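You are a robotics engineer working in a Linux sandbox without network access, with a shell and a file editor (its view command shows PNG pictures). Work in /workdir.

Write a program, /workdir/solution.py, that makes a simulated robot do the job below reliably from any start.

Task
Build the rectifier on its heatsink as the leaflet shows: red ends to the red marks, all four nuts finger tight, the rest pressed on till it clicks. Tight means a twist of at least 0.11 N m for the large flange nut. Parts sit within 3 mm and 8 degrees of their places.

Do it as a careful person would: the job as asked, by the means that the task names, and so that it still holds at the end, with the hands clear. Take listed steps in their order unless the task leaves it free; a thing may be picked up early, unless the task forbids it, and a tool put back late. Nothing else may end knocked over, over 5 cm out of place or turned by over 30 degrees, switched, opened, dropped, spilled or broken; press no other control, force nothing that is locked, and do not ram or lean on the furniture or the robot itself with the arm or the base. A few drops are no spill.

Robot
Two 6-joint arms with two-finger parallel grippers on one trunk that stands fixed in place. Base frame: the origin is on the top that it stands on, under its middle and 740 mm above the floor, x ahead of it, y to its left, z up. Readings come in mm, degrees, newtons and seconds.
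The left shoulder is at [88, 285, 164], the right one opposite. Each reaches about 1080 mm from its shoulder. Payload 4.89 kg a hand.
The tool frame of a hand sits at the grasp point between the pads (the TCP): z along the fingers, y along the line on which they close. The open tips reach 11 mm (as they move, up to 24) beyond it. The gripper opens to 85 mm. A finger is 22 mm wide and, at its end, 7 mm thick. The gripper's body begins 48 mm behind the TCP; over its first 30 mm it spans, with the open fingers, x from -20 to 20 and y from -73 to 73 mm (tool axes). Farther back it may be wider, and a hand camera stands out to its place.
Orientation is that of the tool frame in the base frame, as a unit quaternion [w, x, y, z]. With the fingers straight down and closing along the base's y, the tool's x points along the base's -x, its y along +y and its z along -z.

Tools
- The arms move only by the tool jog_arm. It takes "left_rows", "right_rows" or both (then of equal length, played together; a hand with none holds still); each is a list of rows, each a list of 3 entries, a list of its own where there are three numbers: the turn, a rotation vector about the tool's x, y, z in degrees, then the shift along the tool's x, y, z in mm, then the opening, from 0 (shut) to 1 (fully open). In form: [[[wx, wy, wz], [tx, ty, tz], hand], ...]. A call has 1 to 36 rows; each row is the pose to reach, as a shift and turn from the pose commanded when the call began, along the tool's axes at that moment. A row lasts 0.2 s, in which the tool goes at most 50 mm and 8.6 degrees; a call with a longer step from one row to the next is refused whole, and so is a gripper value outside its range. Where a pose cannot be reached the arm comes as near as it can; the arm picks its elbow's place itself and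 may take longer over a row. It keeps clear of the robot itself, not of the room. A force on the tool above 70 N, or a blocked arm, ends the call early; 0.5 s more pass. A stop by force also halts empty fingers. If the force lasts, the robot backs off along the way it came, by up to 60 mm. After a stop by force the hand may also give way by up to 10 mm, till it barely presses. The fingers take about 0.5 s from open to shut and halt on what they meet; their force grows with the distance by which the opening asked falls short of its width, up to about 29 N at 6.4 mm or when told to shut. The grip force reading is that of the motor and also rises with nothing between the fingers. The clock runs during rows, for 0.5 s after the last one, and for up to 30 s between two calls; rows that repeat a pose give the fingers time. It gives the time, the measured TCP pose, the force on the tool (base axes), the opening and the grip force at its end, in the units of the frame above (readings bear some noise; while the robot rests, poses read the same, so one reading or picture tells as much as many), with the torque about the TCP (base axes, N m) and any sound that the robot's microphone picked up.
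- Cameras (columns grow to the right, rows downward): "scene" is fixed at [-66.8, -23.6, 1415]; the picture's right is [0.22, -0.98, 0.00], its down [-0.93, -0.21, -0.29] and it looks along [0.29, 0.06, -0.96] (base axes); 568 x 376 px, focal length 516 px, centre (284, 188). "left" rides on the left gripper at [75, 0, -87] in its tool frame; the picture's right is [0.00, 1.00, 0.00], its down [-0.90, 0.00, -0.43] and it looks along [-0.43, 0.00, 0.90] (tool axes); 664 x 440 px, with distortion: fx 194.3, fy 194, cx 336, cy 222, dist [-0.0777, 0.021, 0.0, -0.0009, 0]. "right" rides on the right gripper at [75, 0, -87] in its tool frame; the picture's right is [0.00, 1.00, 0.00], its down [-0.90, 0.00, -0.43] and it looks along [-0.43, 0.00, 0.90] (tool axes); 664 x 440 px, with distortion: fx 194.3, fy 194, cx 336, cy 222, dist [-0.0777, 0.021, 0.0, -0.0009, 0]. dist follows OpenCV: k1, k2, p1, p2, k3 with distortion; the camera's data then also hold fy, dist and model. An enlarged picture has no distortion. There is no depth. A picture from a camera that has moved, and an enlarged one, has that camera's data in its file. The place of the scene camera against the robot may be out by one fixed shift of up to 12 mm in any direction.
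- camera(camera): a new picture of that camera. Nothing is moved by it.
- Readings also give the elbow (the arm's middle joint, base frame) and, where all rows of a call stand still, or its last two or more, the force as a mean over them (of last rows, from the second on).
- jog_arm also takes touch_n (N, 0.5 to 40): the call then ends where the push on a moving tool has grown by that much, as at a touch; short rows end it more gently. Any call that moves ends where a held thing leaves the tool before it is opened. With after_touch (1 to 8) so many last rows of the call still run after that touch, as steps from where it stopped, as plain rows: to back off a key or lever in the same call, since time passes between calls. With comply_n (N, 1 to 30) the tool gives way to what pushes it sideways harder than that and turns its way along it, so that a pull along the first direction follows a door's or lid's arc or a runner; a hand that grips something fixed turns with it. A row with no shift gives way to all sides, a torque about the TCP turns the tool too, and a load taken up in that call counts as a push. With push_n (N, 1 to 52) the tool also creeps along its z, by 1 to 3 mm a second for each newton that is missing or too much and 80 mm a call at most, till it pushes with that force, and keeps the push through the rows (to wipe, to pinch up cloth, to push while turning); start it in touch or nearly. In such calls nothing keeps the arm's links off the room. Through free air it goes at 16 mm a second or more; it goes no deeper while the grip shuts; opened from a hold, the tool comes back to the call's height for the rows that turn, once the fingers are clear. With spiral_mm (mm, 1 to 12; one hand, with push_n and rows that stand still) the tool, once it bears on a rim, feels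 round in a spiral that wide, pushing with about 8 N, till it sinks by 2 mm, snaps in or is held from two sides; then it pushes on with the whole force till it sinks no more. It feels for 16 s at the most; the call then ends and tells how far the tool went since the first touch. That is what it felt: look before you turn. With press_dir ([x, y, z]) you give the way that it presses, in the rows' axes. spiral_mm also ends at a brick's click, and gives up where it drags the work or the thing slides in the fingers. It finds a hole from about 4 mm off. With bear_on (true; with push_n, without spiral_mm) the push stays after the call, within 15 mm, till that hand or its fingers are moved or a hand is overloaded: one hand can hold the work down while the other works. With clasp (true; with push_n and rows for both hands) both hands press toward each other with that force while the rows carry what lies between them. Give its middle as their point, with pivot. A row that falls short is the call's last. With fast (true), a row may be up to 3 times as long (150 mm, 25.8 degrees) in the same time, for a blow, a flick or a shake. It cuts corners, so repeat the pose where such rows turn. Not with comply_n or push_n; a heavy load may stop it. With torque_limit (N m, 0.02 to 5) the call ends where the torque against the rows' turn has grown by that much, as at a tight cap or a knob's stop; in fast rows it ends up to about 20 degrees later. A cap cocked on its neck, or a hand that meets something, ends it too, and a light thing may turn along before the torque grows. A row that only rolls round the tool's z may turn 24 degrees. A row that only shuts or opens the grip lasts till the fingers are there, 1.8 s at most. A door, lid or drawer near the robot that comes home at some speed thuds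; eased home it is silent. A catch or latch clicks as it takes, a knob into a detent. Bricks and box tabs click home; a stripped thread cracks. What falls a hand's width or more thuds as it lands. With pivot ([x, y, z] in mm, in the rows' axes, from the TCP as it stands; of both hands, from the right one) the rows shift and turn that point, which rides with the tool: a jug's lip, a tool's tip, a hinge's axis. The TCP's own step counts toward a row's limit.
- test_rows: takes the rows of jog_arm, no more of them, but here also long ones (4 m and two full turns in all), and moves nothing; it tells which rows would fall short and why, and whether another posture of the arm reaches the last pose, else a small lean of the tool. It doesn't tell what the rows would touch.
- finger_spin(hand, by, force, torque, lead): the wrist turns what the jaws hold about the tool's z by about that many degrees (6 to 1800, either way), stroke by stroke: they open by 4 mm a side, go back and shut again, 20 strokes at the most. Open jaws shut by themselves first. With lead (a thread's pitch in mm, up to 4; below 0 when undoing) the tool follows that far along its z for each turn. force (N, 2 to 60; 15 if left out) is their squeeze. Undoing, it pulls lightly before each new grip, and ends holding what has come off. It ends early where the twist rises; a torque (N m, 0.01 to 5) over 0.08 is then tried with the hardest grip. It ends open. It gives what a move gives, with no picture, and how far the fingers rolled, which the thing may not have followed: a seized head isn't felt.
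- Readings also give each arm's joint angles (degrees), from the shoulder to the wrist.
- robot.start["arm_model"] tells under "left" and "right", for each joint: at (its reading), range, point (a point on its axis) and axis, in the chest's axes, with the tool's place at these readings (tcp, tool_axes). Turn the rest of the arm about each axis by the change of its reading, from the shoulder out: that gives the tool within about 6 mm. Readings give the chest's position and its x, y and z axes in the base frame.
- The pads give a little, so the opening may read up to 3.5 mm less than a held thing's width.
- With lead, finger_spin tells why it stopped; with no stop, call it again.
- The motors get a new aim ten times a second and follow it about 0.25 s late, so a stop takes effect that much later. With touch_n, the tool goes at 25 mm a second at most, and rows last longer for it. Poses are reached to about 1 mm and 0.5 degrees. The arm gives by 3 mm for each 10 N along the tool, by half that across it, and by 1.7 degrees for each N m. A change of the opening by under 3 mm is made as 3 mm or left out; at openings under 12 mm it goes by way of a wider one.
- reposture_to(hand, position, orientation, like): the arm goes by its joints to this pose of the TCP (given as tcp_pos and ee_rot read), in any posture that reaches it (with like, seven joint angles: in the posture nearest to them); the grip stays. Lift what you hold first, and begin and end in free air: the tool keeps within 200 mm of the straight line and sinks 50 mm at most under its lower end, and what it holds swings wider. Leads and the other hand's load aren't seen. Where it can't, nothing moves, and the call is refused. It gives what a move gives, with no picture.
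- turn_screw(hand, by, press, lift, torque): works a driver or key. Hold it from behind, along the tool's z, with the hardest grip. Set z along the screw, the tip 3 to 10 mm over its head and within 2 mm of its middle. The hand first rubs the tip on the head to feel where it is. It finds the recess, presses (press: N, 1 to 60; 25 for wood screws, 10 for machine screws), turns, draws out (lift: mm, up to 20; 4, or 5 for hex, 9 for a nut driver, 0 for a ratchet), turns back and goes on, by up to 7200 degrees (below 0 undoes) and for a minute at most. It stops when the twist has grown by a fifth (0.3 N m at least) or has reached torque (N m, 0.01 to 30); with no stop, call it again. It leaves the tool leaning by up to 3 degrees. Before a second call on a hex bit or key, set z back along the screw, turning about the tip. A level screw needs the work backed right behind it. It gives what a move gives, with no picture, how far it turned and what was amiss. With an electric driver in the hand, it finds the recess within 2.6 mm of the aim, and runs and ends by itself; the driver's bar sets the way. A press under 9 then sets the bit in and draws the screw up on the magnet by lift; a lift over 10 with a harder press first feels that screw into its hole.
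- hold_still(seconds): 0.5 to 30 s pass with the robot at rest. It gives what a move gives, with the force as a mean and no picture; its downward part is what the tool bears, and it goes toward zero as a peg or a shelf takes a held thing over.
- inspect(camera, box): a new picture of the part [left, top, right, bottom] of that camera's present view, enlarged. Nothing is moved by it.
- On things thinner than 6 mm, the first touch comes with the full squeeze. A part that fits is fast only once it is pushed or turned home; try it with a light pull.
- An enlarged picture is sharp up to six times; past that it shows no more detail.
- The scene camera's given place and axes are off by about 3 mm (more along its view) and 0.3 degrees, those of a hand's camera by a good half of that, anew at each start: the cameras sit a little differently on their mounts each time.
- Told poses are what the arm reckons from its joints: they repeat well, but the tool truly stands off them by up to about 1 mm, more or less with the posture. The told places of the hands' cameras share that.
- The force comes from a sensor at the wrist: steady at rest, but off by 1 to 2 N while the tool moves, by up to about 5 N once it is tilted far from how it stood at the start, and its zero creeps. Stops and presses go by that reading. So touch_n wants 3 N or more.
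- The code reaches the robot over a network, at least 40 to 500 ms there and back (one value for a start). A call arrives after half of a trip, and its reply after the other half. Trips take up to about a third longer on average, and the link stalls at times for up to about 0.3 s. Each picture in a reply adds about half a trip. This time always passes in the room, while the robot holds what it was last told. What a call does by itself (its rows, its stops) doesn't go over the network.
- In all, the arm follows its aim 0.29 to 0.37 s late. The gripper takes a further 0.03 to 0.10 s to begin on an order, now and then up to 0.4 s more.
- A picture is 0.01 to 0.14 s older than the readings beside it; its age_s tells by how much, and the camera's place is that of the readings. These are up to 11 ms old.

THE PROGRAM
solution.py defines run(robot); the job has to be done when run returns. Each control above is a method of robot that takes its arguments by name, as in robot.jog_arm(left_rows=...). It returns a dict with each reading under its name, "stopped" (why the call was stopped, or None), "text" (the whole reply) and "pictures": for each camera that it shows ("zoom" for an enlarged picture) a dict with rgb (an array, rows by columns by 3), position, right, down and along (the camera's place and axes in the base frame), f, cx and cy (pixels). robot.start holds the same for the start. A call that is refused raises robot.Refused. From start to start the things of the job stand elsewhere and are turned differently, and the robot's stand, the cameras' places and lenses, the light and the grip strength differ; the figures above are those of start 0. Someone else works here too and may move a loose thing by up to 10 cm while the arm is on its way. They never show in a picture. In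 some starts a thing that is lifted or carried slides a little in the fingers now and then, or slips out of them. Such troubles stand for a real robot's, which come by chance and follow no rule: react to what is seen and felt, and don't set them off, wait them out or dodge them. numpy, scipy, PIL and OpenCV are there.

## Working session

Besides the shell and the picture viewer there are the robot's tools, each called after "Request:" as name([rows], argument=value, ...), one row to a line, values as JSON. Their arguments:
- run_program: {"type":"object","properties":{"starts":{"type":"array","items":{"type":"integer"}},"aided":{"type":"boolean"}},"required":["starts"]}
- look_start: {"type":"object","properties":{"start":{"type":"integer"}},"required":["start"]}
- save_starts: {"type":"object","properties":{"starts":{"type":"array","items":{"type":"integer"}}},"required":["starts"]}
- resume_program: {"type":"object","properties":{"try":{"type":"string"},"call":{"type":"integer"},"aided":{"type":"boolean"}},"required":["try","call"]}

Start 0 reads:
clock: 0.0
left_tcp_pos: [563.8, 387.0, 297.5]
left_ee_rot: [0.0, 0.0, 1.0, 0.0]
left_wrist_force: [0.0, 0.0, 0.0]
left_ft_torque: [0.0, 0.0, 0.0]
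left_grip_width: 85.3
left_finger_force: 0.1
left_joint angles: [-11.6, -0.3, 0.0, 97.5, 97.2, 90.0, -11.6]
left_elbow: [60.1, 413.0, 589.0]
right_tcp_pos: [665.9, -219.8, 270.0]
right_ee_rot: [0.0, 0.0, 1.0, 0.0]
right_wrist_force: [0.0, 0.0, 0.0]
right_ft_torque: [0.0, 0.0, 0.0]
right_grip_width: 85.3
right_finger_force: 0.1
right_joint angles: [6.2, 18.6, 0.0, 79.5, 98.1, 90.0, 6.1]
right_elbow: [194.0, -399.1, 567.0]
chest position: [0.0, -0.1, 164.1]
chest axes: [[1.0, 0.0, 0.0], [0.0, 1.0, 0.0], [0.0, 0.0, 1.0]]
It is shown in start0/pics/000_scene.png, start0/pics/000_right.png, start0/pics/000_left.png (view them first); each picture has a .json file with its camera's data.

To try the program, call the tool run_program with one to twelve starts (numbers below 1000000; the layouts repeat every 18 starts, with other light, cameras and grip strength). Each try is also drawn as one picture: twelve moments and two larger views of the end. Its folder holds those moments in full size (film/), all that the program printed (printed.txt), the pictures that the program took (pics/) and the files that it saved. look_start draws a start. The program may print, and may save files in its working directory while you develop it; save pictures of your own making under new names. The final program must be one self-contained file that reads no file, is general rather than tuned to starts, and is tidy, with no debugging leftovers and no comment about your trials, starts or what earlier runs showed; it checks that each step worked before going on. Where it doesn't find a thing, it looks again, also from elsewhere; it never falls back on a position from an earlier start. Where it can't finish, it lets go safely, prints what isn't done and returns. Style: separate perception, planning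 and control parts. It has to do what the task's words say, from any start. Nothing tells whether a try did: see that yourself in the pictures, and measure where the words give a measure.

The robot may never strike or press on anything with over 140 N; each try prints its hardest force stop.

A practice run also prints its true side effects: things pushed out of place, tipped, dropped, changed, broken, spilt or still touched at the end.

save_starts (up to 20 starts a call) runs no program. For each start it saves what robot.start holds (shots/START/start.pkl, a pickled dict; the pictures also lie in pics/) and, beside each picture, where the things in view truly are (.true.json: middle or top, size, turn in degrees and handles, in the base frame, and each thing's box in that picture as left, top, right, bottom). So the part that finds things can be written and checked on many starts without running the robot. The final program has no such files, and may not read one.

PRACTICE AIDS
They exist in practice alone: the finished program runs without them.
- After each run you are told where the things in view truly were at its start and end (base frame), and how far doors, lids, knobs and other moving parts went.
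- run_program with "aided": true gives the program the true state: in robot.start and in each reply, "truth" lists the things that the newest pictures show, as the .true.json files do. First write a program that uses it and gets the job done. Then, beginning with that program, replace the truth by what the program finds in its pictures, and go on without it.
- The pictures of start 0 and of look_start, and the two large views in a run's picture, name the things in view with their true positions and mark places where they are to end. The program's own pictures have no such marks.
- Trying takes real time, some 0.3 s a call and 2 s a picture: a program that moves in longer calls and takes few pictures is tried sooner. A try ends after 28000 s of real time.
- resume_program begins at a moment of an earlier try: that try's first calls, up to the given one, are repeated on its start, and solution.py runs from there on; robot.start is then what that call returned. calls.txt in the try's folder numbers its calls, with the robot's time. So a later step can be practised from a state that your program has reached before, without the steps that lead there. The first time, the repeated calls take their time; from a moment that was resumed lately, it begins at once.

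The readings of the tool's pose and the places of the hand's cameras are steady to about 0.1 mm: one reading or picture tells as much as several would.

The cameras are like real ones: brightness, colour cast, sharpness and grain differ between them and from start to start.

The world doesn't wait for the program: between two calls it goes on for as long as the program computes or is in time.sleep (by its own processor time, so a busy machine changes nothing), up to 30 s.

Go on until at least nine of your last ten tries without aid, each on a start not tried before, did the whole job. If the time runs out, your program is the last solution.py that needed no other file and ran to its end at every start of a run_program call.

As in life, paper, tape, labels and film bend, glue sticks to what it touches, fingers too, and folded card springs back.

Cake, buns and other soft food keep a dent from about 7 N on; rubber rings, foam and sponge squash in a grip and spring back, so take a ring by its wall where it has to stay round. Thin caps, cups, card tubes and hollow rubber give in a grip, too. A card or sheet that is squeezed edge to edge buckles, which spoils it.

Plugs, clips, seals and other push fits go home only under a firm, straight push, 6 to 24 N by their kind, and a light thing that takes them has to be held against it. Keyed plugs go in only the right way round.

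```bash
cd /workdir; ls -laR . | head -50; cat start0/pics/*.json; nproc; free -g; python3 -c "import cv2, scipy, numpy, sys; print(cv2.__version__, scipy.__version__, numpy.__version__, sys.version)"
```

```text
.:
total 16
drwxr-xr-x  4 agent agent 4096 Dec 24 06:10 .
drwxr-xr-x 22 root  root  4096 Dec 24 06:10 ..
drwxr-xr-x  2 agent agent 4096 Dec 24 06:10 pics
drwxr-xr-x  3 agent agent 4096 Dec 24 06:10 start0

./pics:
total 8
drwxr-xr-x 2 agent agent 4096 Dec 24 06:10 .
drwxr-xr-x 4 agent agent 4096 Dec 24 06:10 ..

./start0:
total 12
drwxr-xr-x 3 agent agent 4096 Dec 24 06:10 .
drwxr-xr-x 4 agent agent 4096 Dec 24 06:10 ..
drwxr-xr-x 2 agent agent 4096 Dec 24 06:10 pics

./start0/pics:
total 1036
drwxr-xr-x 2 agent agent   4096 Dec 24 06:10 .
drwxr-xr-x 3 agent agent   4096 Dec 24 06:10 ..
-rw-r--r-- 1 agent agent    269 Jan  1  1970 000_left.json
-rw-r--r-- 1 agent agent 382385 Jan  1  1970 000_left.png
-rw-r--r-- 1 agent agent    270 Jan  1  1970 000_right.json
-rw-r--r-- 1 agent agent 351742 Jan  1  1970 000_right.png
-rw-r--r-- 1 agent agent    194 Jan  1  1970 000_scene.json
-rw-r--r-- 1 agent agent 300273 Jan  1  1970 000_scene.png
{"position": [489.2, 386.7, 384.9], "right": [-0.0014, 1.0, -0.0013], "down": [0.9023, 0.0018, 0.4311], "along": [0.4311, -0.0007, -0.9023], "f": 194.3, "cx": 336.0, "cy": 222.0, "fy": 194.0, "dist": [-0.0777, 0.021, 0.0, -0.0009, 0], "model": "radial", "age_s": 0.043}{"position": [590.3, -219.8, 356.7], "right": [-0.0014, 1.0, -0.0016], "down": [0.9017, 0.0019, 0.4323], "along": [0.4323, -0.0009, -0.9017], "f": 194.3, "cx": 336.0, "cy": 222.0, "fy": 194.0, "dist": [-0.0777, 0.021, 0.0, -0.0009, 0], "model": "radial", "age_s": 0.024}{"position": [-66.8, -23.6, 1415.0], "right": [0.2206, -0.9754, 0.0], "down": [-0.9327, -0.211, -0.2924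], "along": [0.2852, 0.0645, -0.9563], "f": 516.5, "cx": 284.0, "cy": 188.0, "age_s": 0.02}2
               total        used        free      shared  buff/cache   available
Mem:               3           0           3           0           0           3
Swap:              0           0           0
4.12.0 1.16.1 2.3.5 3.13.15 (main, Aug  5 2026, 12:25:43) [GCC 15.3.0]
```

View /workdir/start0/pics/000_scene.png

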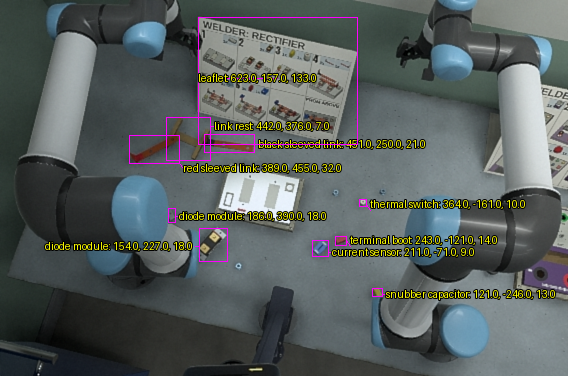

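View /workdir/start0/pics/000_right.png

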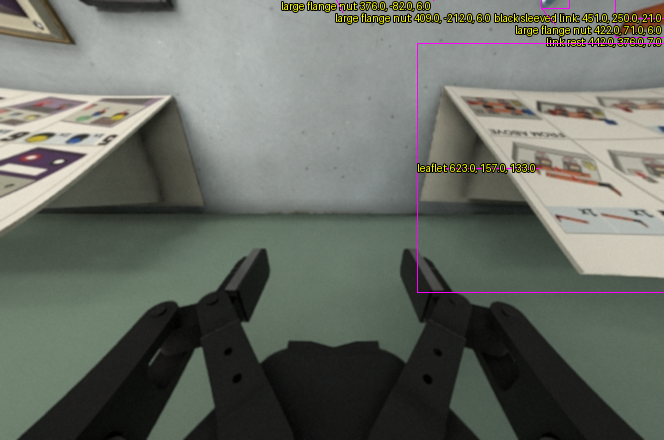

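View /workdir/start0/pics/000_left.png

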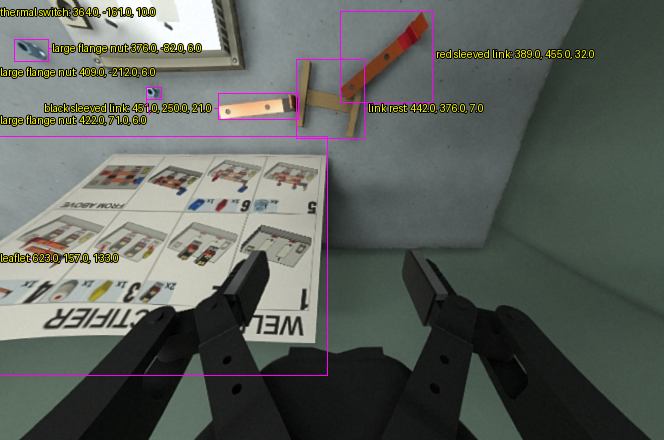

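Request:
save_starts(starts=[0,1,2,3,4,5,6,7,8,9,10,11,12,13,14,15,16,17])

```text
shots/0: start.pkl, pics/000_scene.true.json, pics/000_right.true.json, pics/000_left.true.json
shots/1: start.pkl, pics/000_scene.true.json, pics/000_right.true.json, pics/000_left.true.json
shots/2: start.pkl, pics/000_scene.true.json, pics/000_right.true.json, pics/000_left.true.json
shots/3: start.pkl, pics/000_scene.true.json, pics/000_right.true.json, pics/000_left.true.json
shots/4: start.pkl, pics/000_scene.true.json, pics/000_right.true.json, pics/000_left.true.json
shots/5: start.pkl, pics/000_scene.true.json, pics/000_right.true.json, pics/000_left.true.json
shots/6: start.pkl, pics/000_scene.true.json, pics/000_right.true.json, pics/000_left.true.json
shots/7: start.pkl, pics/000_scene.true.json, pics/000_right.true.json, pics/000_left.true.json
shots/8: start.pkl, pics/000_scene.true.json, pics/000_right.true.json, pics/000_left.true.json
shots/9: start.pkl, pics/000_scene.true.json, pics/000_right.true.json, pics/000_left.true.json
shots/10: start.pkl, pics/000_scene.true.json, pics/000_right.true.json, pics/000_left.true.json
shots/11: start.pkl, pics/000_scene.true.json, pics/000_right.true.json, pics/000_left.true.json
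shots/12: start.pkl, pics/000_scene.true.json, pics/000_right.true.json, pics/000_left.true.json
shots/13: start.pkl, pics/000_scene.true.json, pics/000_right.true.json, pics/000_left.true.json
shots/14: start.pkl, pics/000_scene.true.json, pics/000_right.true.json, pics/000_left.true.json
shots/15: start.pkl, pics/000_scene.true.json, pics/000_right.true.json, pics/000_left.true.json
shots/16: start.pkl, pics/000_scene.true.json, pics/000_right.true.json, pics/000_left.true.json
shots/17: start.pkl, pics/000_scene.true.json, pics/000_right.true.json, pics/000_left.true.json
```

```bash
cd /workdir; cat shots/0/pics/000_scene.true.json; echo; cat shots/0/pics/000_left.true.json; echo; python3 -c "
import pickle
d=pickle.load(open('shots/0/start.pkl','rb'))
for k,v in d.items():
    if k=='pictures':
        for c,p in v.items(): print(c,{a:(b if a!='rgb' else b.shape) for a,b in p.items()})
    else: print(k,repr(v))
"
```

```text
{"time_s": 0.0, "things": [{"name": "red sleeved link", "centre": [389.0, 455.0, 32.0], "size": [140.0, 24.0, 42.0], "yaw": 129.0, "tilt": 9, "foot_top_z": [0.0, 63.0], "box": [129, 135, 179, 163]}, {"name": "black sleeved link", "centre": [451.0, 250.0, 21.0], "size": [140.0, 24.0, 42.0], "yaw": 94.0, "tilt": 0, "foot_top_z": [0.0, 42.0], "box": [204, 134, 254, 152]}, {"name": "diode module", "centre": [186.0, 390.0, 18.0], "size": [34.0, 94.0, 36.0], "yaw": -138.0, "tilt": 0, "foot_top_z": [0.0, 37.0], "box": [168, 208, 175, 222]}, {"name": "large flange nut", "centre": [376.0, -82.0, 6.0], "size": [18.0, 18.0, 11.0], "yaw": 52.0, "tilt": 0, "foot_top_z": [0.0, 11.0]}, {"name": "diode module", "centre": [154.0, 227.0, 18.0], "size": [34.0, 94.0, 36.0], "yaw": 63.0, "tilt": 0, "foot_top_z": [0.0, 37.0], "box": [199, 228, 227, 261]}, {"name":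 "large flange nut", "centre": [409.0, -212.0, 6.0], "size": [18.0, 18.0, 11.0], "yaw": 65.0, "tilt": 0, "foot_top_z": [0.0, 11.0]}, {"name": "large flange nut", "centre": [422.0, 71.0, 6.0], "size": [18.0, 18.0, 11.0], "yaw": 23.0, "tilt": 0, "foot_top_z": [0.0, 11.0]}, {"name": "terminal boot", "centre": [243.0, -121.0, 14.0], "size": [12.0, 28.0, 28.0], "yaw": -146.0, "tilt": 0, "foot_top_z": [0.0, 28.0], "box": [335, 236, 346, 245]}, {"name": "current sensor", "centre": [211.0, -71.0, 9.0], "size": [22.0, 38.0, 17.0], "yaw": 59.0, "tilt": 0, "foot_top_z": [0.0, 17.0], "box": [312, 240, 328, 256]}, {"name": "thermal switch", "centre": [364.0, -161.0, 10.0], "size": [16.0, 16.0, 19.0], "yaw": 39.0, "tilt": 0, "foot_top_z": [0.0, 19.0], "box": [359, 199, 366, 206]}, {"name": "snubber capacitor", "centre": [121.0, -246.0, 13.0], "size": [14.0, 31.0, 26.0], "yaw": -53.0, "tilt": 0, "foot_top_z": [0.0, 26.0], "box": [372, 288, 382, 296]}, {"name": "link rest", "centre": [442.0, 376.0, 7.0], "size": [102.0, 100.0, 14.0], "yaw": -101.0, "tilt": 0, "foot_top_z": [0.0, 14.0], "box": [166, 117, 210, 160]}, {"name": "leaflet", "centre": [623.0, 157.0, 133.0], "size": [420.0, 193.0, 265.0], "yaw": -91.0, "tilt": 0, "foot_top_z": [0.0, 265.0], "box": [198, 17, 357, 144]}]}
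{"time_s": 0.0, "things": [{"name": "red sleeved link", "centre": [389.0, 455.0, 32.0], "size": [140.0, 24.0, 42.0], "yaw": 129.0, "tilt": 9, "foot_top_z": [0.0, 63.0], "box": [340, 11, 432, 102]}, {"name": "black sleeved link", "centre": [451.0, 250.0, 21.0], "size": [140.0, 24.0, 42.0], "yaw": 94.0, "tilt": 0, "foot_top_z": [0.0, 42.0], "box": [218, 93, 298, 119]}, {"name": "diode module", "centre": [186.0, 390.0, 18.0], "size": [34.0, 94.0, 36.0], "yaw": -138.0, "tilt": 0, "foot_top_z": [0.0, 37.0]}, {"name": "large flange nut", "centre": [376.0, -82.0, 6.0], "size": [18.0, 18.0, 11.0], "yaw": 52.0, "tilt": 0, "foot_top_z": [0.0, 11.0], "box": [14, 39, 48, 61]}, {"name": "diode module", "centre": [154.0, 227.0, 18.0], "size": [34.0, 94.0, 36.0], "yaw": 63.0, "tilt": 0, "foot_top_z": [0.0, 37.0]}, {"name": "large flange nut", "centre": [409.0, -212.0, 6.0], "size": [18.0, 18.0, 11.0], "yaw": 65.0, "tilt": 0, "foot_top_z": [0.0, 11.0], "box": [-96, 51, -44, 75]}, {"name": "large flange nut", "centre": [422.0, 71.0, 6.0], "size": [18.0, 18.0, 11.0], "yaw": 23.0, "tilt": 0, "foot_top_z": [0.0, 11.0], "box": [146, 87, 161, 99]}, {"name": "terminal boot", "centre": [243.0, -121.0, 14.0], "size": [12.0, 28.0, 28.0], "yaw": -146.0, "tilt": 0, "foot_top_z": [0.0, 28.0]}, {"name": "current sensor", "centre": [211.0, -71.0, 9.0], "size": [22.0, 38.0, 17.0], "yaw": 59.0, "tilt": 0, "foot_top_z": [0.0, 17.0]}, {"name": "thermal switch", "centre": [364.0, -161.0, 10.0], "size": [16.0, 16.0, 19.0], "yaw": 39.0, "tilt": 0, "foot_top_z": [0.0, 19.0], "box": [-121, -8, -42, 34]}, {"name": "snubber capacitor", "centre": [121.0, -246.0, 13.0], "size": [14.0, 31.0, 26.0], "yaw": -53.0, "tilt": 0, "foot_top_z": [0.0, 26.0]}, {"name": "link rest", "centre": [442.0, 376.0, 7.0], "size": [102.0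, 100.0, 14.0], "yaw": -101.0, "tilt": 0, "foot_top_z": [0.0, 14.0], "box": [296, 59, 364, 138]}, {"name": "leaflet", "centre": [623.0, 157.0, 133.0], "size": [420.0, 193.0, 265.0], "yaw": -91.0, "tilt": 0, "foot_top_z": [0.0, 265.0], "box": [-211, 136, 327, 375]}]}
stopped None
text 'clock: 0.0\nleft_tcp_pos: [563.8, 387.0, 297.5]\nleft_ee_rot: [0.0, 0.0, 1.0, 0.0]\nleft_wrist_force: [0.0, 0.0, 0.0]\nleft_ft_torque: [0.0, 0.0, 0.0]\nleft_grip_width: 85.3\nleft_finger_force: 0.1\nleft_joint angles: [-11.6, -0.3, 0.0, 97.5, 97.2, 90.0, -11.6]\nleft_elbow: [60.1, 413.0, 589.0]\nright_tcp_pos: [665.9, -219.8, 270.0]\nright_ee_rot: [0.0, 0.0, 1.0, 0.0]\nright_wrist_force: [0.0, 0.0, 0.0]\nright_ft_torque: [0.0, 0.0, 0.0]\nright_grip_width: 85.3\nright_finger_force: 0.1\nright_joint angles: [6.2, 18.6, 0.0, 79.5, 98.1, 90.0, 6.1]\nright_elbow: [194.0, -399.1, 567.0]\nchest position: [0.0, -0.1, 164.1]\nchest axes: [[1.0, 0.0, 0.0], [0.0, 1.0, 0.0], [0.0, 0.0, 1.0]]'
clock 0.0
left_tcp_pos [563.8, 387.0, 297.5]
left_ee_rot [0.0, 0.0, 1.0, 0.0]
left_wrist_force [0.0, 0.0, 0.0]
left_ft_torque [0.0, 0.0, 0.0]
left_grip_width 85.3
left_finger_force 0.1
left_joint angles [-11.6, -0.3, 0.0, 97.5, 97.2, 90.0, -11.6]
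left_elbow [60.1, 413.0, 589.0]
right_tcp_pos [665.9, -219.8, 270.0]
right_ee_rot [0.0, 0.0, 1.0, 0.0]
right_wrist_force [0.0, 0.0, 0.0]
right_ft_torque [0.0, 0.0, 0.0]
right_grip_width 85.3
right_finger_force 0.1
right_joint angles [6.2, 18.6, 0.0, 79.5, 98.1, 90.0, 6.1]
right_elbow [194.0, -399.1, 567.0]
chest position [0.0, -0.1, 164.1]
chest axes [[1.0, 0.0, 0.0], [0.0, 1.0, 0.0], [0.0, 0.0, 1.0]]
scene {'position': array([ -66.8,  -23.6, 1415. ]), 'right': array([ 0.2206, -0.9754,  0.    ]), 'down': array([-0.9327, -0.211 , -0.2924]), 'along': array([ 0.2852,  0.0645, -0.9563]), 'f': 516.5, 'cx': 284.0, 'cy': 188.0, 'age_s': 0.02, 'rgb': (376, 568, 3)}
right {'position': array([ 590.3, -219.8,  356.7]), 'right': array([-0.0014,  1.    , -0.0016]), 'down': array([0.9017, 0.0019, 0.4323]), 'along': array([ 4.323e-01, -9.000e-04, -9.017e-01]), 'f': 194.3, 'cx': 336.0, 'cy': 222.0, 'fy': 194.0, 'dist': array([-0.0777,  0.021 ,  0.    , -0.0009,  0.    ]), 'model': 'radial', 'age_s': 0.024, 'rgb': (440, 664, 3)}
left {'position': array([489.2, 386.7, 384.9]), 'right': array([-0.0014,  1.    , -0.0013]), 'down': array([0.9023, 0.0018, 0.4311]), 'along': array([ 4.311e-01, -7.000e-04, -9.023e-01]), 'f': 194.3, 'cx': 336.0, 'cy': 222.0, 'fy': 194.0, 'dist': array([-0.0777,  0.021 ,  0.    , -0.0009,  0.    ]), 'model': 'radial', 'age_s': 0.043, 'rgb': (440, 664, 3)}
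arm_model {'left': {'at': [-11.63, -0.26, 0.0, 97.5, 97.24, 90.04, -11.62], 'range': [[-170.0, 170.0], [-95.0, 112.0], [0.0, 0.0], [2.0, 164.0], [-66.0, 273.0], [-170.0, 170.0], [-175.0, 175.0]], 'point': [[60.0, 420.0, 0.0], [87.8, 284.8, 0.0], [87.8, 284.8, 0.0], [59.5, 412.8, 425.0], [440.4, 491.1, 375.6], [466.0, 366.8, 375.6], [563.9, 387.0, 275.6]], 'axis': [[0.0, 0.0, -1.0], [-0.2016, 0.9795, 0.0], [0.0, 0.0, 0.0], [-0.2016, 0.9795, 0.0], [0.2016, -0.9795, 0.0], [0.9795, 0.2016, -0.0002], [0.0003, -0.0006, 1.0]], 'slides': [False, False, False, False, False, False, False], 'tcp': [563.9, 387.0, 133.5], 'tool_axes': [[-1.0, -0.0001, 0.0003], [-0.0001, 1.0, 0.0006], [-0.0003, 0.0006, -1.0]]}, 'right': {'at': [6.16, 18.57, 0.0, 79.49, 98.1, 89.99, 6.15], 'range': [[-170.0, 170.0], [-95.0, 112.0], [0.0, 0.0], [2.0, 164.0], [-66.0, 273.0], [-170.0, 170.0], [-175.0, 175.0]], 'point': [[60.0, -420.0, 0.0], [45.2, -282.8, 0.0], [45.2, -282.8, 0.0], [193.8, -398.5, 402.9], [579.7, -356.9, 348.0], [566.1, -230.6, 348.0], [665.6, -219.9, 248.0]], 'axis': [[0.0, 0.0, 1.0], [-0.1073, 0.9942, 0.0], [0.0, 0.0, 0.0], [-0.1073, 0.9942, 0.0], [0.1073, -0.9942, 0.0], [-0.9942, -0.1073, -0.0007], [0.0007, 0.0003, -1.0]], 'slides': [False, False, False, False, False, False, False], 'tcp': [665.7, -219.8, 106.0], 'tool_axes': [[-1.0, -0.0002, -0.0007], [-0.0002, 1.0, 0.0003], [0.0007, 0.0003, -1.0]]}}
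```

```bash
cd /workdir; mkdir -p v; python3 -c "
from PIL import Image
import pickle
for g in range(2):
    W=Image.new('RGB',(568*3,376*3))
    for i in range(9):
        d=pickle.load(open(f'shots/{g*9+i}/start.pkl','rb'))
        W.paste(Image.fromarray(d['pictures']['scene']['rgb']),((i%3)*568,(i//3)*376))
    W.save(f'v/all{g}.png')
"
```

```text
(no output)
```

View /workdir/v/all0.png

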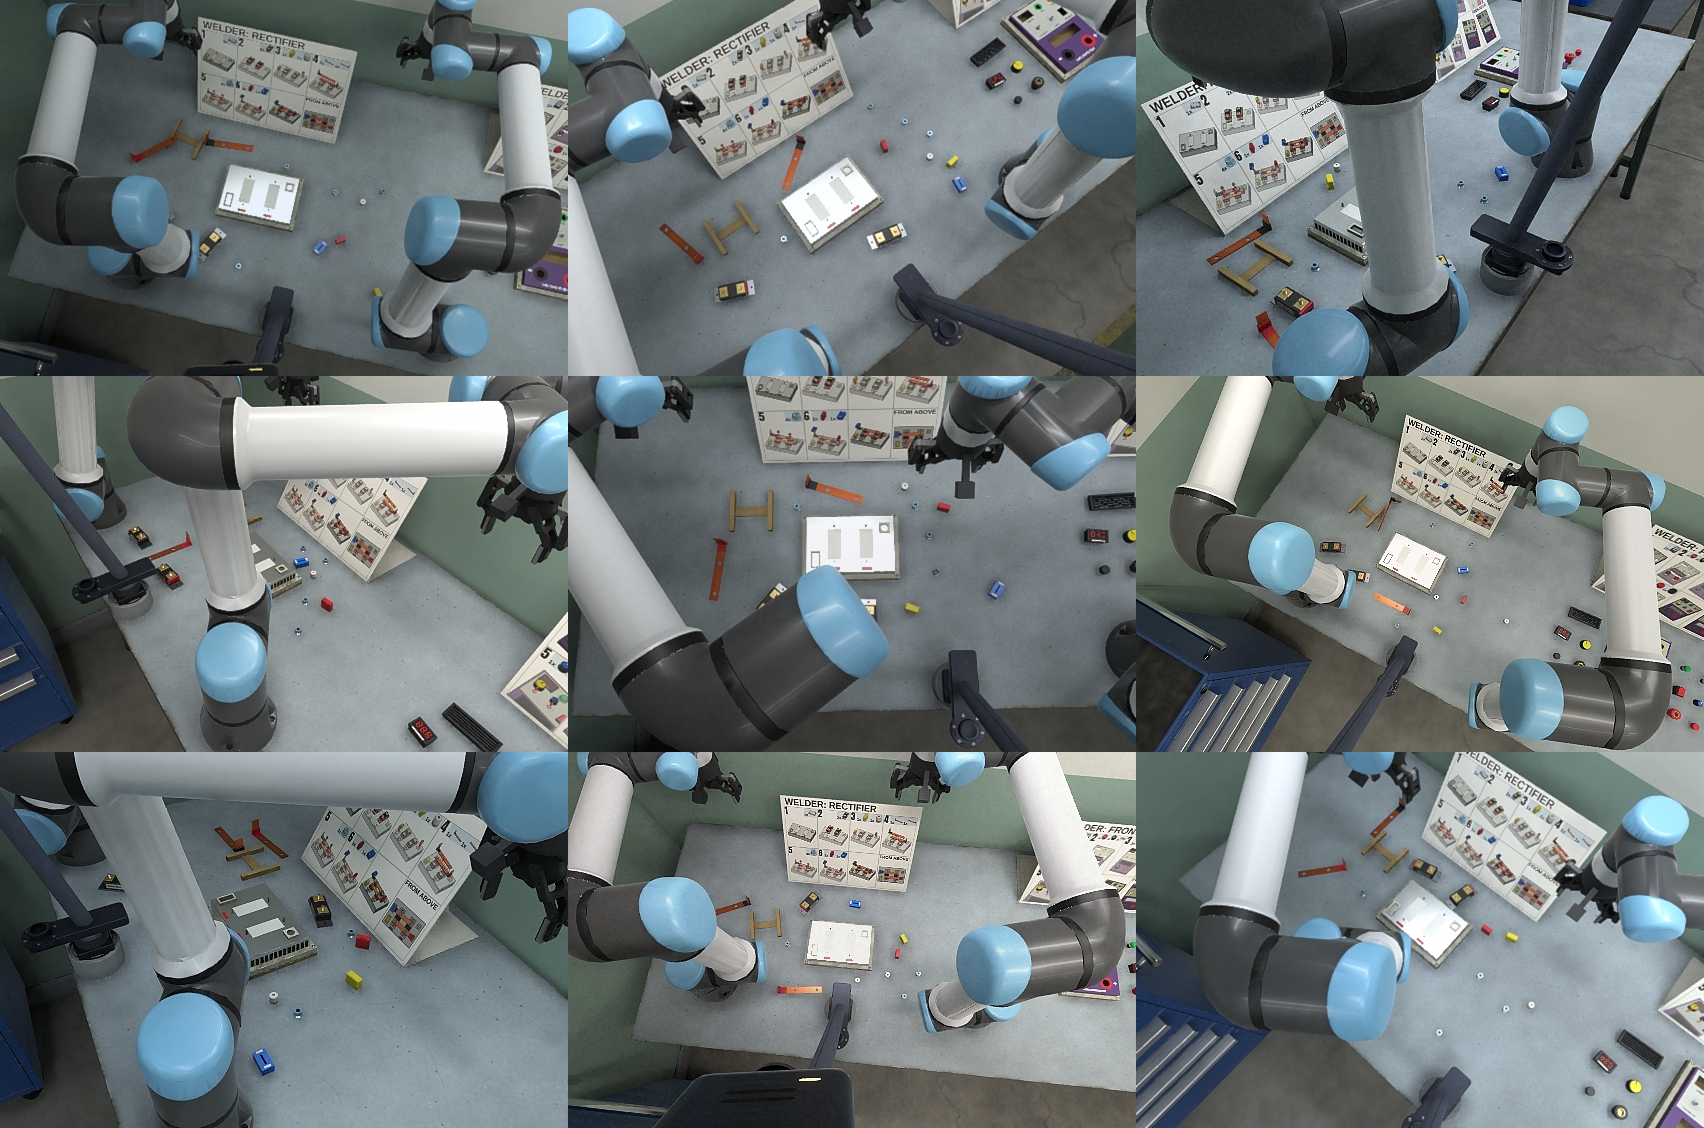

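View /workdir/v/all1.png

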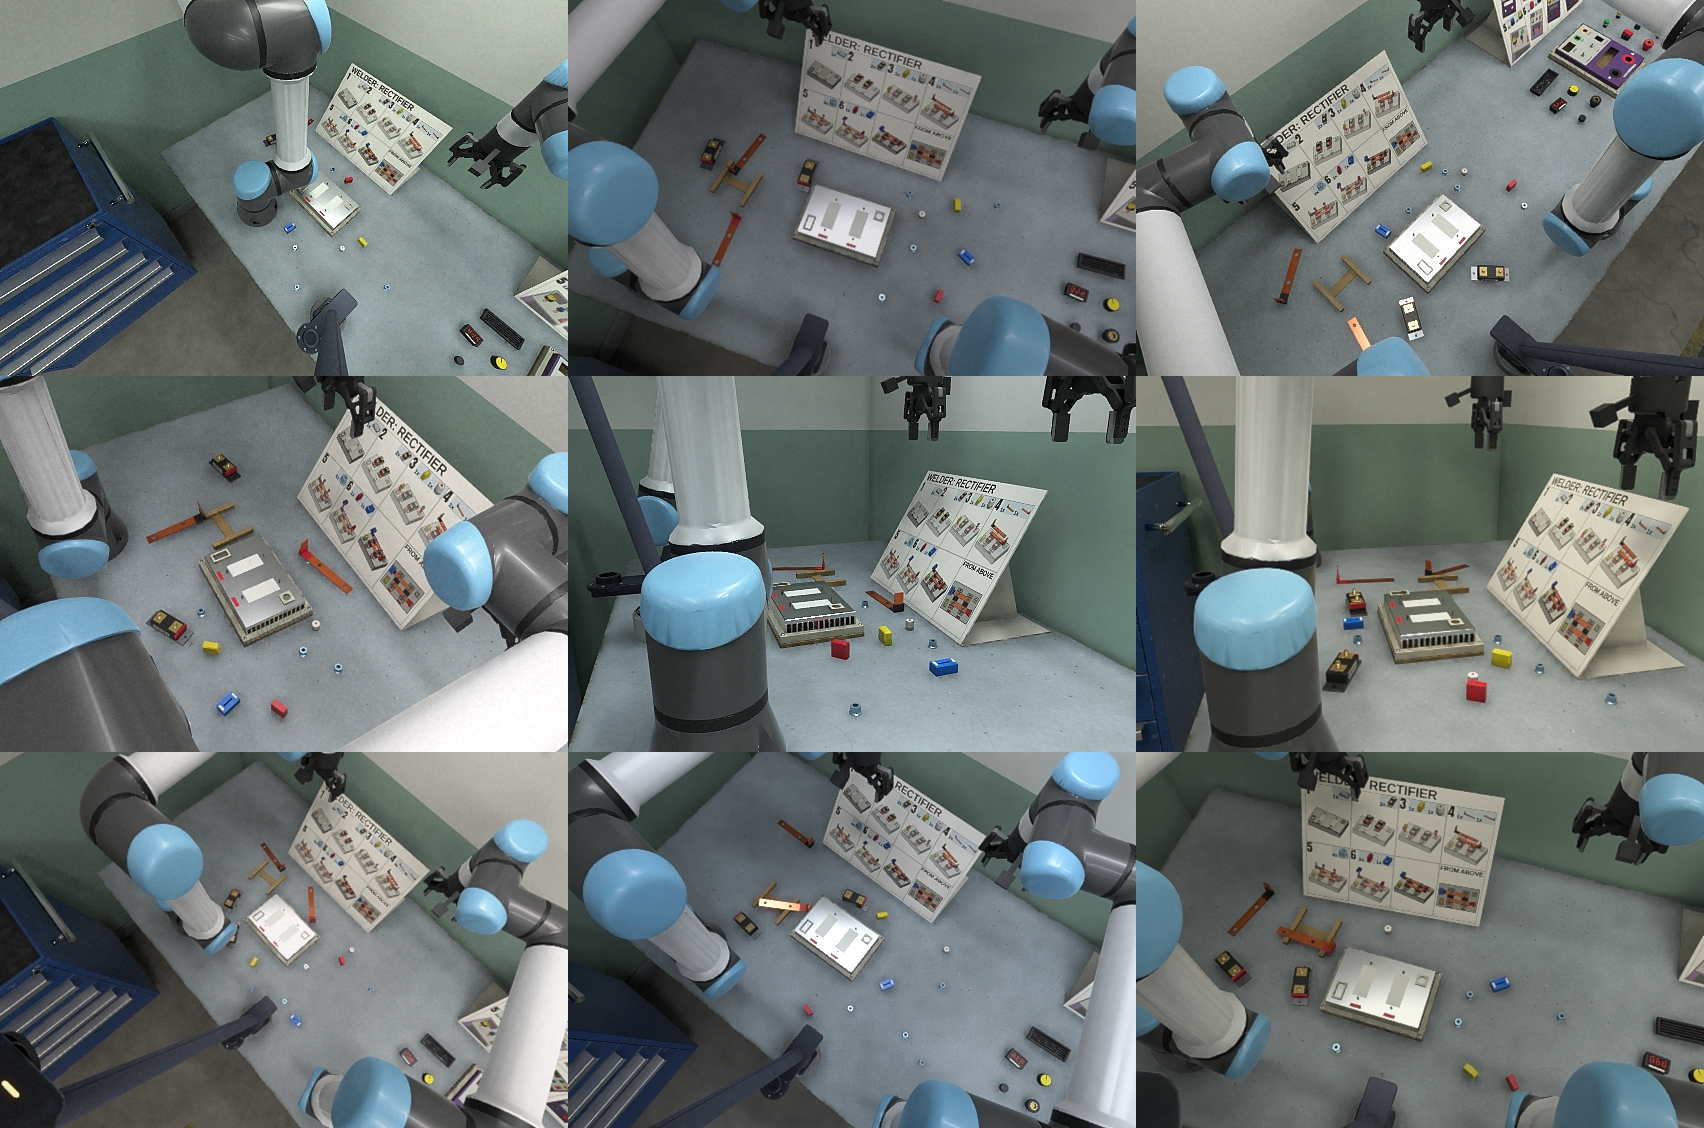

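```bash
cd /workdir; python3 -c "
import json,pickle
for s in range(18):
    seen={}
    for c in ['scene','left','right']:
        for t in json.load(open(f'shots/{s}/pics/000_{c}.true.json'))['things']:
            seen[(t['name'],tuple(t['centre']))]=t
    d=pickle.load(open(f'shots/{s}/start.pkl','rb'))
    print('== start',s,d['left_tcp_pos'],d['right_tcp_pos'],d['left_ee_rot'],d['right_ee_rot'],d['chest position'],d['arm_model']['left']['point'][0],d['arm_model']['right']['point'][0], [ (c,p['rgb'].shape,p['f']) for c,p in d['pictures'].items()])
    print('  '+'; '.join(f\"{k[0][:14]} {[int(v) for v in t['centre']]} {int(t['yaw'])} t{t['tilt']}\" for k,t in sorted(seen.items())))
"
```

```text
== start 0 [563.8, 387.0, 297.5] [665.9, -219.8, 270.0] [0.0, 0.0, 1.0, 0.0] [0.0, 0.0, 1.0, 0.0] [0.0, -0.1, 164.1] [60.0, 420.0, 0.0] [60.0, -420.0, 0.0] [('scene', (376, 568, 3), 516.5), ('right', (440, 664, 3), 194.3), ('left', (440, 664, 3), 194.3)]
  black sleeved  [451, 250, 21] 94 t0; current sensor [211, -71, 9] 59 t0; diode module [154, 227, 18] 63 t0; diode module [186, 390, 18] -138 t0; large flange n [376, -82, 6] 52 t0; large flange n [409, -212, 6] 65 t0; large flange n [422, 71, 6] 23 t0; leaflet [623, 157, 133] -91 t0; link rest [442, 376, 7] -101 t0; red sleeved li [389, 455, 32] 129 t9; snubber capaci [121, -246, 13] -53 t0; terminal boot [243, -121, 14] -146 t0; thermal switch [364, -161, 10] 39 t0
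== start 1 [514.3, 224.8, 317.7] [534.4, -170.9, 289.2] [-0.001, 0.0, 1.0, 0.0] [0.0, 0.0, 1.0, 0.0] [-0.0, 0.0, 164.0] [60.0, 420.0, 0.0] [60.0, -420.0, 0.0] [('scene', (376, 568, 3), 430.9), ('right', (440, 664, 3), 194.3), ('left', (440, 664, 3), 194.3)]
  black sleeved  [460, 41, 21] -52 t0; current sensor [159, -273, 9] -101 t0; diode module [164, -39, 18] 166 t0; diode module [273, 334, 18] -24 t0; finned heatsin [315, 25, 33] -90 t0; large flange n [308, 171, 6] 85 t0; large flange n [316, -302, 6] 135 t0; large flange n [383, -271, 6] 64 t0; large flange n [476, -224, 6] 20 t0; leaflet [629, 3, 133] -90 t0; link rest [410, 260, 7] -90 t0; red sleeved li [450, 380, 21] -165 t0; snubber capaci [217, -295, 13] -173 t0; terminal boot [357, -179, 14] -108 t0; thermal switch [264, -257, 10] -146 t0
== start 2 [544.2, 136.6, 334.1] [606.8, -410.3, 297.6] [0.0, 0.0, 1.0, 0.0] [0.0, 0.0, 1.0, 0.0] [0.0, -0.2, 164.0] [60.0, 420.0, 0.0] [60.0, -420.0, 0.0] [('scene', (376, 568, 3), 516.5), ('right', (440, 664, 3), 194.3), ('left', (440, 664, 3), 194.3)]
  black sleeved  [489, 233, 21] -98 t0; current sensor [153, -276, 9] 46 t0; diode module [125, 74, 18] 143 t0; diode module [280, 285, 18] -90 t0; finned heatsin [315, 25, 33] -90 t0; large flange n [142, -171, 6] -22 t0; large flange n [214, -190, 6] 172 t0; large flange n [265, -117, 6] 43 t0; large flange n [316, 195, 6] 67 t0; leaflet [629, 25, 133] -90 t0; link rest [410, 260, 7] -90 t0; red sleeved li [226, 363, 21] -14 t0; snubber capaci [466, -16, 13] -128 t0; terminal boot [421, -164, 14] 169 t0; thermal switch [492, -69, 10] 3 t0; vent grille [415, -600, 8] -87 t0
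== start 3 [556.8, 66.3, 328.6] [505.9, -587.0, 361.0] [-0.001, 0.0, 1.0, 0.0] [-0.001, -0.002, 1.0, -0.002] [0.1, 0.1, 164.0] [60.0, 420.0, 0.0] [60.0, -420.0, 0.0] [('scene', (376, 568, 3), 430.5), ('right', (440, 664, 3), 194.3), ('left', (440, 664, 3), 194.3)]
  amp meter [330, -650, 12] -96 t0; black sleeved  [449, 289, 21] -167 t0; current sensor [435, -127, 9] 74 t0; diode module [111, 236, 18] -175 t0; diode module [113, 36, 18] 6 t0; large flange n [288, -310, 6] -113 t0; large flange n [359, -245, 6] 110 t0; large flange n [477, -80, 6] 178 t0; large flange n [497, -157, 6] -21 t0; leaflet [629, -75, 133] -90 t0; link rest [410, 160, 7] -90 t0; red sleeved li [155, 137, 21] -1 t0; snubber capaci [197, -105, 13] -57 t0; terminal boot [390, -291, 14] -167 t0; thermal switch [431, -185, 10] -158 t0; vent grille [415, -700, 8] -87 t0
== start 4 [480.4, 551.8, 329.3] [384.7, 52.8, 309.6] [0.0, 0.0, 1.0, 0.0] [0.0, 0.0, 1.0, 0.0] [-0.1, 0.1, 164.1] [60.0, 420.0, 0.0] [60.0, -420.0, 0.0] [('scene', (376, 568, 3), 455.6), ('right', (440, 664, 3), 194.3), ('left', (440, 664, 3), 194.3)]
  black sleeved  [456, 261, 21] 71 t0; current sensor [209, -109, 9] -125 t0; diode module [145, 187, 18] 89 t0; diode module [188, 409, 18] -130 t0; finned heatsin [315, 225, 33] -90 t0; large flange n [254, 27, 6] -47 t0; large flange n [343, 39, 6] -23 t0; large flange n [416, 68, 6] -144 t0; large flange n [418, 351, 6] 178 t0; leaflet [629, 225, 133] -90 t0; link rest [410, 460, 7] -90 t0; red sleeved li [267, 536, 21] -7 t0; snubber capaci [170, 89, 13] -20 t0; terminal boot [407, 2, 14] 162 t0; thermal switch [462, 92, 10] -50 t0
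== start 5 [551.3, 419.7, 366.0] [552.9, -97.1, 329.7] [0.0, 0.0, 1.0, 0.0] [0.001, 0.0, 1.0, 0.0] [-0.1, -0.0, 163.9] [60.0, 420.0, 0.0] [60.0, -420.0, 0.0] [('scene', (376, 568, 3), 314.6), ('right', (440, 664, 3), 194.3), ('left', (440, 664, 3), 194.3)]
  black sleeved  [439, 288, 11] 8 t90; current sensor [376, -51, 9] 31 t0; diode module [178, 282, 18] 18 t0; diode module [229, 417, 18] 25 t0; finned heatsin [315, 125, 33] -90 t0; large flange n [242, -9, 6] -146 t0; large flange n [481, -37, 6] 81 t0; large flange n [483, 128, 6] -61 t0; leaflet [629, 125, 133] -90 t0; link rest [417, 380, 7] -103 t0; red sleeved li [150, 120, 21] -88 t0; snubber capaci [141, -63, 13] 171 t0; terminal boot [278, -99, 14] 88 t0; thermal switch [278, -262, 10] -71 t0
== start 6 [560.1, -32.9, 309.6] [473.1, -510.2, 322.5] [0.0, -0.001, 1.0, 0.0] [0.0, -0.002, 1.0, -0.001] [-0.1, 0.1, 163.9] [60.0, 420.0, 0.0] [60.0, -420.0, 0.0] [('scene', (376, 568, 3), 516.5), ('right', (440, 664, 3), 194.3), ('left', (440, 664, 3), 194.3)]
  amp meter [330, -650, 12] -96 t0; black sleeved  [400, 288, 21] -87 t0; current sensor [186, -368, 9] 180 t0; diode module [98, 221, 18] 53 t0; diode module [463, -77, 18] 163 t0; finned heatsin [315, -75, 33] -90 t0; large flange n [149, -57, 6] 72 t0; large flange n [221, -127, 6] 44 t0; large flange n [285, -302, 6] 63 t0; large flange n [484, -168, 6] -5 t0; leaflet [619, -88, 133] -90 t0; red sleeved li [486, 219, 21] 97 t0; snubber capaci [412, -289, 13] 13 t0; terminal boot [486, -208, 14] -135 t0; thermal switch [260, -255, 10] -107 t0; vent grille [415, -700, 8] -87 t0
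== start 7 [548.7, 401.4, 274.2] [541.2, -150.5, 358.3] [0.0, 0.0, 1.0, 0.0] [0.0, 0.001, 1.0, 0.001] [-0.2, 0.1, 164.1] [60.0, 420.0, 0.0] [60.0, -420.0, 0.0] [('scene', (376, 568, 3), 325.7), ('right', (440, 664, 3), 194.3), ('left', (440, 664, 3), 194.3)]
  black sleeved  [313, 421, 21] -65 t0; current sensor [368, -11, 9] -6 t0; diode module [198, 422, 18] 159 t0; diode module [357, 148, 18] -126 t0; large flange n [202, 203, 6] -170 t0; leaflet [529, 25, 133] -90 t0; link rest [263, 289, 7] -77 t0; red sleeved li [52, 139, 21] 97 t0; snubber capaci [255, -186, 13] -59 t0; terminal boot [202, -168, 14] -94 t0
== start 8 [406.7, 503.9, 329.5] [472.7, 41.7, 284.8] [0.001, 0.001, 1.0, 0.001] [0.0, -0.001, 1.0, 0.0] [0.2, -0.0, 164.0] [60.0, 420.0, 0.0] [60.0, -420.0, 0.0] [('scene', (376, 568, 3), 399.1), ('right', (440, 664, 3), 194.3), ('left', (440, 664, 3), 194.3)]
  amp meter [330, -250, 12] -96 t0; black sleeved  [496, 630, 21] 1 t0; current sensor [126, 303, 9] -126 t0; diode module [442, 431, 18] -167 t0; diode module [446, 298, 18] 78 t0; finned heatsin [315, 325, 33] -90 t0; large flange n [117, 100, 6] 70 t0; large flange n [270, 517, 6] -16 t0; large flange n [275, 11, 6] 25 t0; large flange n [300, 114, 6] -128 t0; leaflet [617, 304, 133] -89 t0; link rest [410, 560, 7] -90 t0; red sleeved li [244, 656, 21] -38 t0; snubber capaci [438, 117, 13] -165 t0; terminal boot [411, 182, 14] -178 t0; thermal switch [324, -32, 10] 83 t0
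== start 9 [350.3, 898.1, 303.3] [474.6, 16.8, 299.0] [0.0, 0.001, 1.0, -0.001] [0.0, 0.0, 1.0, 0.0] [0.1, 0.2, 164.1] [60.0, 420.0, 0.0] [60.0, -420.0, 0.0] [('scene', (376, 568, 3), 247.3), ('right', (440, 664, 3), 194.3), ('left', (440, 664, 3), 194.3)]
  black sleeved  [454, 605, 21] -175 t0; current sensor [98, 282, 9] -95 t0; diode module [123, 535, 18] 90 t0; diode module [312, 630, 18] 74 t0; finned heatsin [265, 275, 33] -90 t0; large flange n [202, -65, 6] 23 t0; large flange n [393, 358, 6] -109 t0; leaflet [576, 343, 133] -91 t0; red sleeved li [240, 461, 30] 4 t8; snubber capaci [252, 81, 13] 177 t0; terminal boot [399, 280, 14] 64 t0; thermal switch [183, 111, 10] -168 t0
== start 10 [578.8, 216.0, 340.5] [537.7, -363.3, 328.0] [0.0, -0.001, 1.0, 0.0] [-0.001, -0.001, 1.0, 0.0] [0.0, 0.0, 164.2] [60.0, 420.0, 0.0] [60.0, -420.0, 0.0] [('scene', (376, 568, 3), 444.3), ('right', (440, 664, 3), 194.3), ('left', (440, 664, 3), 194.3)]
  amp meter [330, -550, 12] -96 t0; black sleeved  [421, 340, 21] 167 t0; current sensor [332, -286, 9] 151 t0; diode module [390, 432, 18] -88 t0; diode module [414, 164, 18] -88 t0; large flange n [172, -118, 6] 30 t0; large flange n [312, -156, 6] -114 t0; large flange n [449, -107, 6] 113 t0; large flange n [491, -331, 6] -115 t0; leaflet [613, 32, 133] -92 t0; link rest [331, 333, 7] -98 t0; red sleeved li [178, 293, 21] 0 t0; snubber capaci [454, -231, 13] 106 t0; terminal boot [217, -244, 14] -100 t0; thermal switch [402, -152, 10] -97 t0; vent grille [415, -600, 8] -87 t0
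== start 11 [589.1, 153.1, 290.4] [574.8, -344.1, 338.1] [0.0, 0.0, 1.0, 0.0] [0.0, 0.0, 1.0, 0.0] [-0.2, 0.0, 164.1] [60.0, 420.0, 0.0] [60.0, -420.0, 0.0] [('scene', (376, 568, 3), 418.2), ('right', (440, 664, 3), 194.3), ('left', (440, 664, 3), 194.3)]
  black sleeved  [520, 236, 21] 124 t0; current sensor [432, -3, 9] -82 t0; diode module [157, -105, 18] -49 t0; diode module [228, 107, 18] 60 t0; finned heatsin [315, -75, 33] -90 t0; large flange n [206, -313, 6] -4 t0; large flange n [374, -232, 6] 84 t0; large flange n [425, -92, 6] 115 t0; large flange n [431, -247, 6] -36 t0; leaflet [629, -75, 133] -90 t0; link rest [410, 160, 7] -90 t0; red sleeved li [262, 223, 21] 165 t0; snubber capaci [477, -220, 13] 165 t0; terminal boot [268, -335, 14] 177 t0; thermal switch [391, -281, 10] -163 t0
== start 12 [532.0, 177.0, 325.3] [498.5, -258.2, 261.0] [0.0, 0.0, 1.0, 0.0] [0.001, 0.0, 1.0, 0.0] [0.1, -0.2, 164.0] [60.0, 420.0, 0.0] [60.0, -420.0, 0.0] [('scene', (376, 568, 3), 516.5), ('right', (440, 664, 3), 194.3), ('left', (440, 664, 3), 194.3)]
  amp meter [330, -450, 12] -96 t0; black sleeved  [232, 358, 29] -2 t7; current sensor [162, -78, 9] -72 t0; diode module [126, 122, 18] 29 t0; diode module [415, 492, 18] 11 t0; finned heatsin [315, 125, 33] -90 t0; large flange n [196, 125, 6] -87 t0; large flange n [333, -51, 6] 174 t0; large flange n [373, -113, 6] 55 t0; leaflet [622, 106, 133] -90 t0; link rest [333, 316, 7] -87 t0; red sleeved li [470, 91, 28] 107 t6; snubber capaci [180, 36, 13] 51 t0; terminal boot [237, -133, 14] -156 t0; thermal switch [382, -16, 10] 38 t0; vent grille [415, -500, 8] -87 t0
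== start 13 [555.5, 76.3, 351.3] [543.5, -394.0, 359.2] [0.0, 0.0, 1.0, 0.0] [0.0, -0.001, 1.0, -0.001] [0.1, 0.1, 164.0] [60.0, 420.0, 0.0] [60.0, -420.0, 0.0] [('scene', (376, 568, 3), 490.5), ('right', (440, 664, 3), 194.3), ('left', (440, 664, 3), 194.3)]
  black sleeved  [448, 23, 21] -86 t0; current sensor [411, -301, 9] 90 t0; finned heatsin [265, -25, 33] -90 t0; large flange n [242, -364, 6] -98 t0; large flange n [400, 9, 6] 9 t0; large flange n [439, -215, 6] 118 t0; leaflet [579, -25, 133] -90 t0; link rest [360, 210, 7] -90 t0; red sleeved li [334, 334, 21] -17 t0; snubber capaci [367, -173, 13] -3 t0; terminal boot [275, -201, 14] -137 t0; thermal switch [434, -135, 10] -130 t0
== start 14 [520.5, 209.7, 325.1] [596.6, -277.9, 295.0] [0.0, -0.001, 1.0, 0.0] [0.0, 0.0, 1.0, 0.0] [-0.1, -0.1, 164.1] [60.0, 420.0, 0.0] [60.0, -420.0, 0.0] [('scene', (376, 568, 3), 496.1), ('right', (440, 664, 3), 194.3), ('left', (440, 664, 3), 194.3)]
  black sleeved  [454, 276, 21] -152 t0; current sensor [183, -22, 9] 90 t0; diode module [152, -205, 18] 158 t0; diode module [197, 74, 18] 3 t0; finned heatsin [315, -75, 33] -90 t0; large flange n [185, -89, 6] 50 t0; large flange n [434, -143, 6] 1 t0; large flange n [462, -257, 6] 58 t0; large flange n [524, -361, 6] -60 t0; leaflet [601, -87, 133] -90 t0; link rest [410, 160, 7] -90 t0; red sleeved li [236, 241, 21] 175 t0; snubber capaci [408, -227, 13] 49 t0; terminal boot [336, -314, 14] 59 t0; thermal switch [343, -276, 10] 16 t0
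== start 15 [559.2, 337.7, 320.5] [547.6, -121.7, 314.2] [0.0, 0.0, 1.0, 0.001] [0.0, 0.0, 1.0, 0.0] [0.1, -0.1, 164.1] [60.0, 420.0, 0.0] [60.0, -420.0, 0.0] [('scene', (376, 568, 3), 317.4), ('right', (440, 664, 3), 194.3), ('left', (440, 664, 3), 194.3)]
  black sleeved  [429, 412, 21] -97 t0; current sensor [93, -86, 9] 180 t0; diode module [127, 274, 18] 128 t0; diode module [206, 375, 18] 110 t0; finned heatsin [265, 175, 33] -90 t0; large flange n [238, 20, 6] 53 t0; large flange n [349, -179, 6] 116 t0; leaflet [579, 175, 133] -90 t0; link rest [359, 360, 7] -85 t0; red sleeved li [408, 175, 21] -131 t0; snubber capaci [117, 147, 13] -72 t0; terminal boot [341, -45, 14] -26 t0; thermal switch [393, -41, 10] 120 t0
== start 16 [555.0, 223.8, 335.7] [540.9, -146.6, 367.5] [0.0, 0.0, 1.0, 0.0] [-0.001, -0.001, 1.0, 0.0] [-0.2, -0.0, 164.1] [60.0, 420.0, 0.0] [60.0, -420.0, 0.0] [('scene', (376, 568, 3), 391.1), ('right', (440, 664, 3), 194.3), ('left', (440, 664, 3), 194.3)]
  black sleeved  [510, 441, 21] -93 t0; current sensor [289, -68, 9] -122 t0; diode module [188, 356, 18] 172 t0; diode module [439, 156, 18] 10 t0; finned heatsin [315, 125, 33] -90 t0; large flange n [177, -260, 6] -165 t0; large flange n [208, -186, 6] -105 t0; large flange n [379, -193, 6] 44 t0; leaflet [620, 137, 133] -93 t0; link rest [291, 335, 7] -91 t0; red sleeved li [296, 297, 41] -55 t19; snubber capaci [444, 60, 13] -134 t0; terminal boot [104, 59, 14] 163 t0; thermal switch [470, -144, 10] -68 t0
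== start 17 [547.3, 256.8, 275.0] [493.4, -266.8, 350.0] [0.0, 0.0, 1.0, 0.0] [0.0, 0.0, 1.0, 0.001] [-0.0, 0.0, 163.9] [60.0, 420.0, 0.0] [60.0, -420.0, 0.0] [('scene', (376, 568, 3), 504.1), ('right', (440, 664, 3), 194.3), ('left', (440, 664, 3), 194.3)]
  black sleeved  [366, 433, 21] -17 t0; current sensor [357, -163, 9] 37 t0; diode module [223, 409, 18] -28 t0; diode module [233, 247, 18] -75 t0; finned heatsin [265, 75, 33] -90 t0; large flange n [124, 126, 6] 3 t0; large flange n [249, -98, 6] 159 t0; large flange n [315, -106, 6] 176 t0; large flange n [324, -303, 6] -82 t0; leaflet [560, 133, 133] -85 t0; link rest [359, 274, 7] -94 t0; red sleeved li [332, 278, 35] -94 t0; snubber capaci [156, -148, 13] -27 t0; terminal boot [158, -232, 14] 130 t0; thermal switch [412, 111, 10] -106 t0
```

Request:
look_start(start=4)

```text
clock: 0.0
left_tcp_pos: [480.4, 551.8, 329.3]
left_ee_rot: [0.0, 0.0, 1.0, 0.0]
left_wrist_force: [0.0, 0.0, 0.0]
left_ft_torque: [0.0, 0.0, 0.0]
left_grip_width: 85.1
left_finger_force: 0.0
left_joint angles: [-35.1, -9.8, 0.0, 101.4, 91.6, 90.0, -35.2]
left_elbow: [5.1, 373.0, 583.1]
right_tcp_pos: [384.7, 52.8, 309.6]
right_ee_rot: [0.0, 0.0, 1.0, 0.0]
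right_wrist_force: [0.0, 0.0, 0.0]
right_ft_torque: [0.0, 0.0, 0.0]
right_grip_width: 85.1
right_finger_force: 0.0
right_joint angles: [42.0, 9.1, 0.0, 85.6, 94.7, 90.0, 42.0]
right_elbow: [104.9, -370.1, 584.1]
chest position: [-0.1, 0.1, 164.1]
chest axes: [[1.0, 0.0, 0.0], [0.0, 1.0, 0.0], [0.0, 0.0, 1.0]]
pictures: runs/002_start4/pics/000_scene.png, runs/002_start4/pics/000_right.png, runs/002_start4/pics/000_left.png
```

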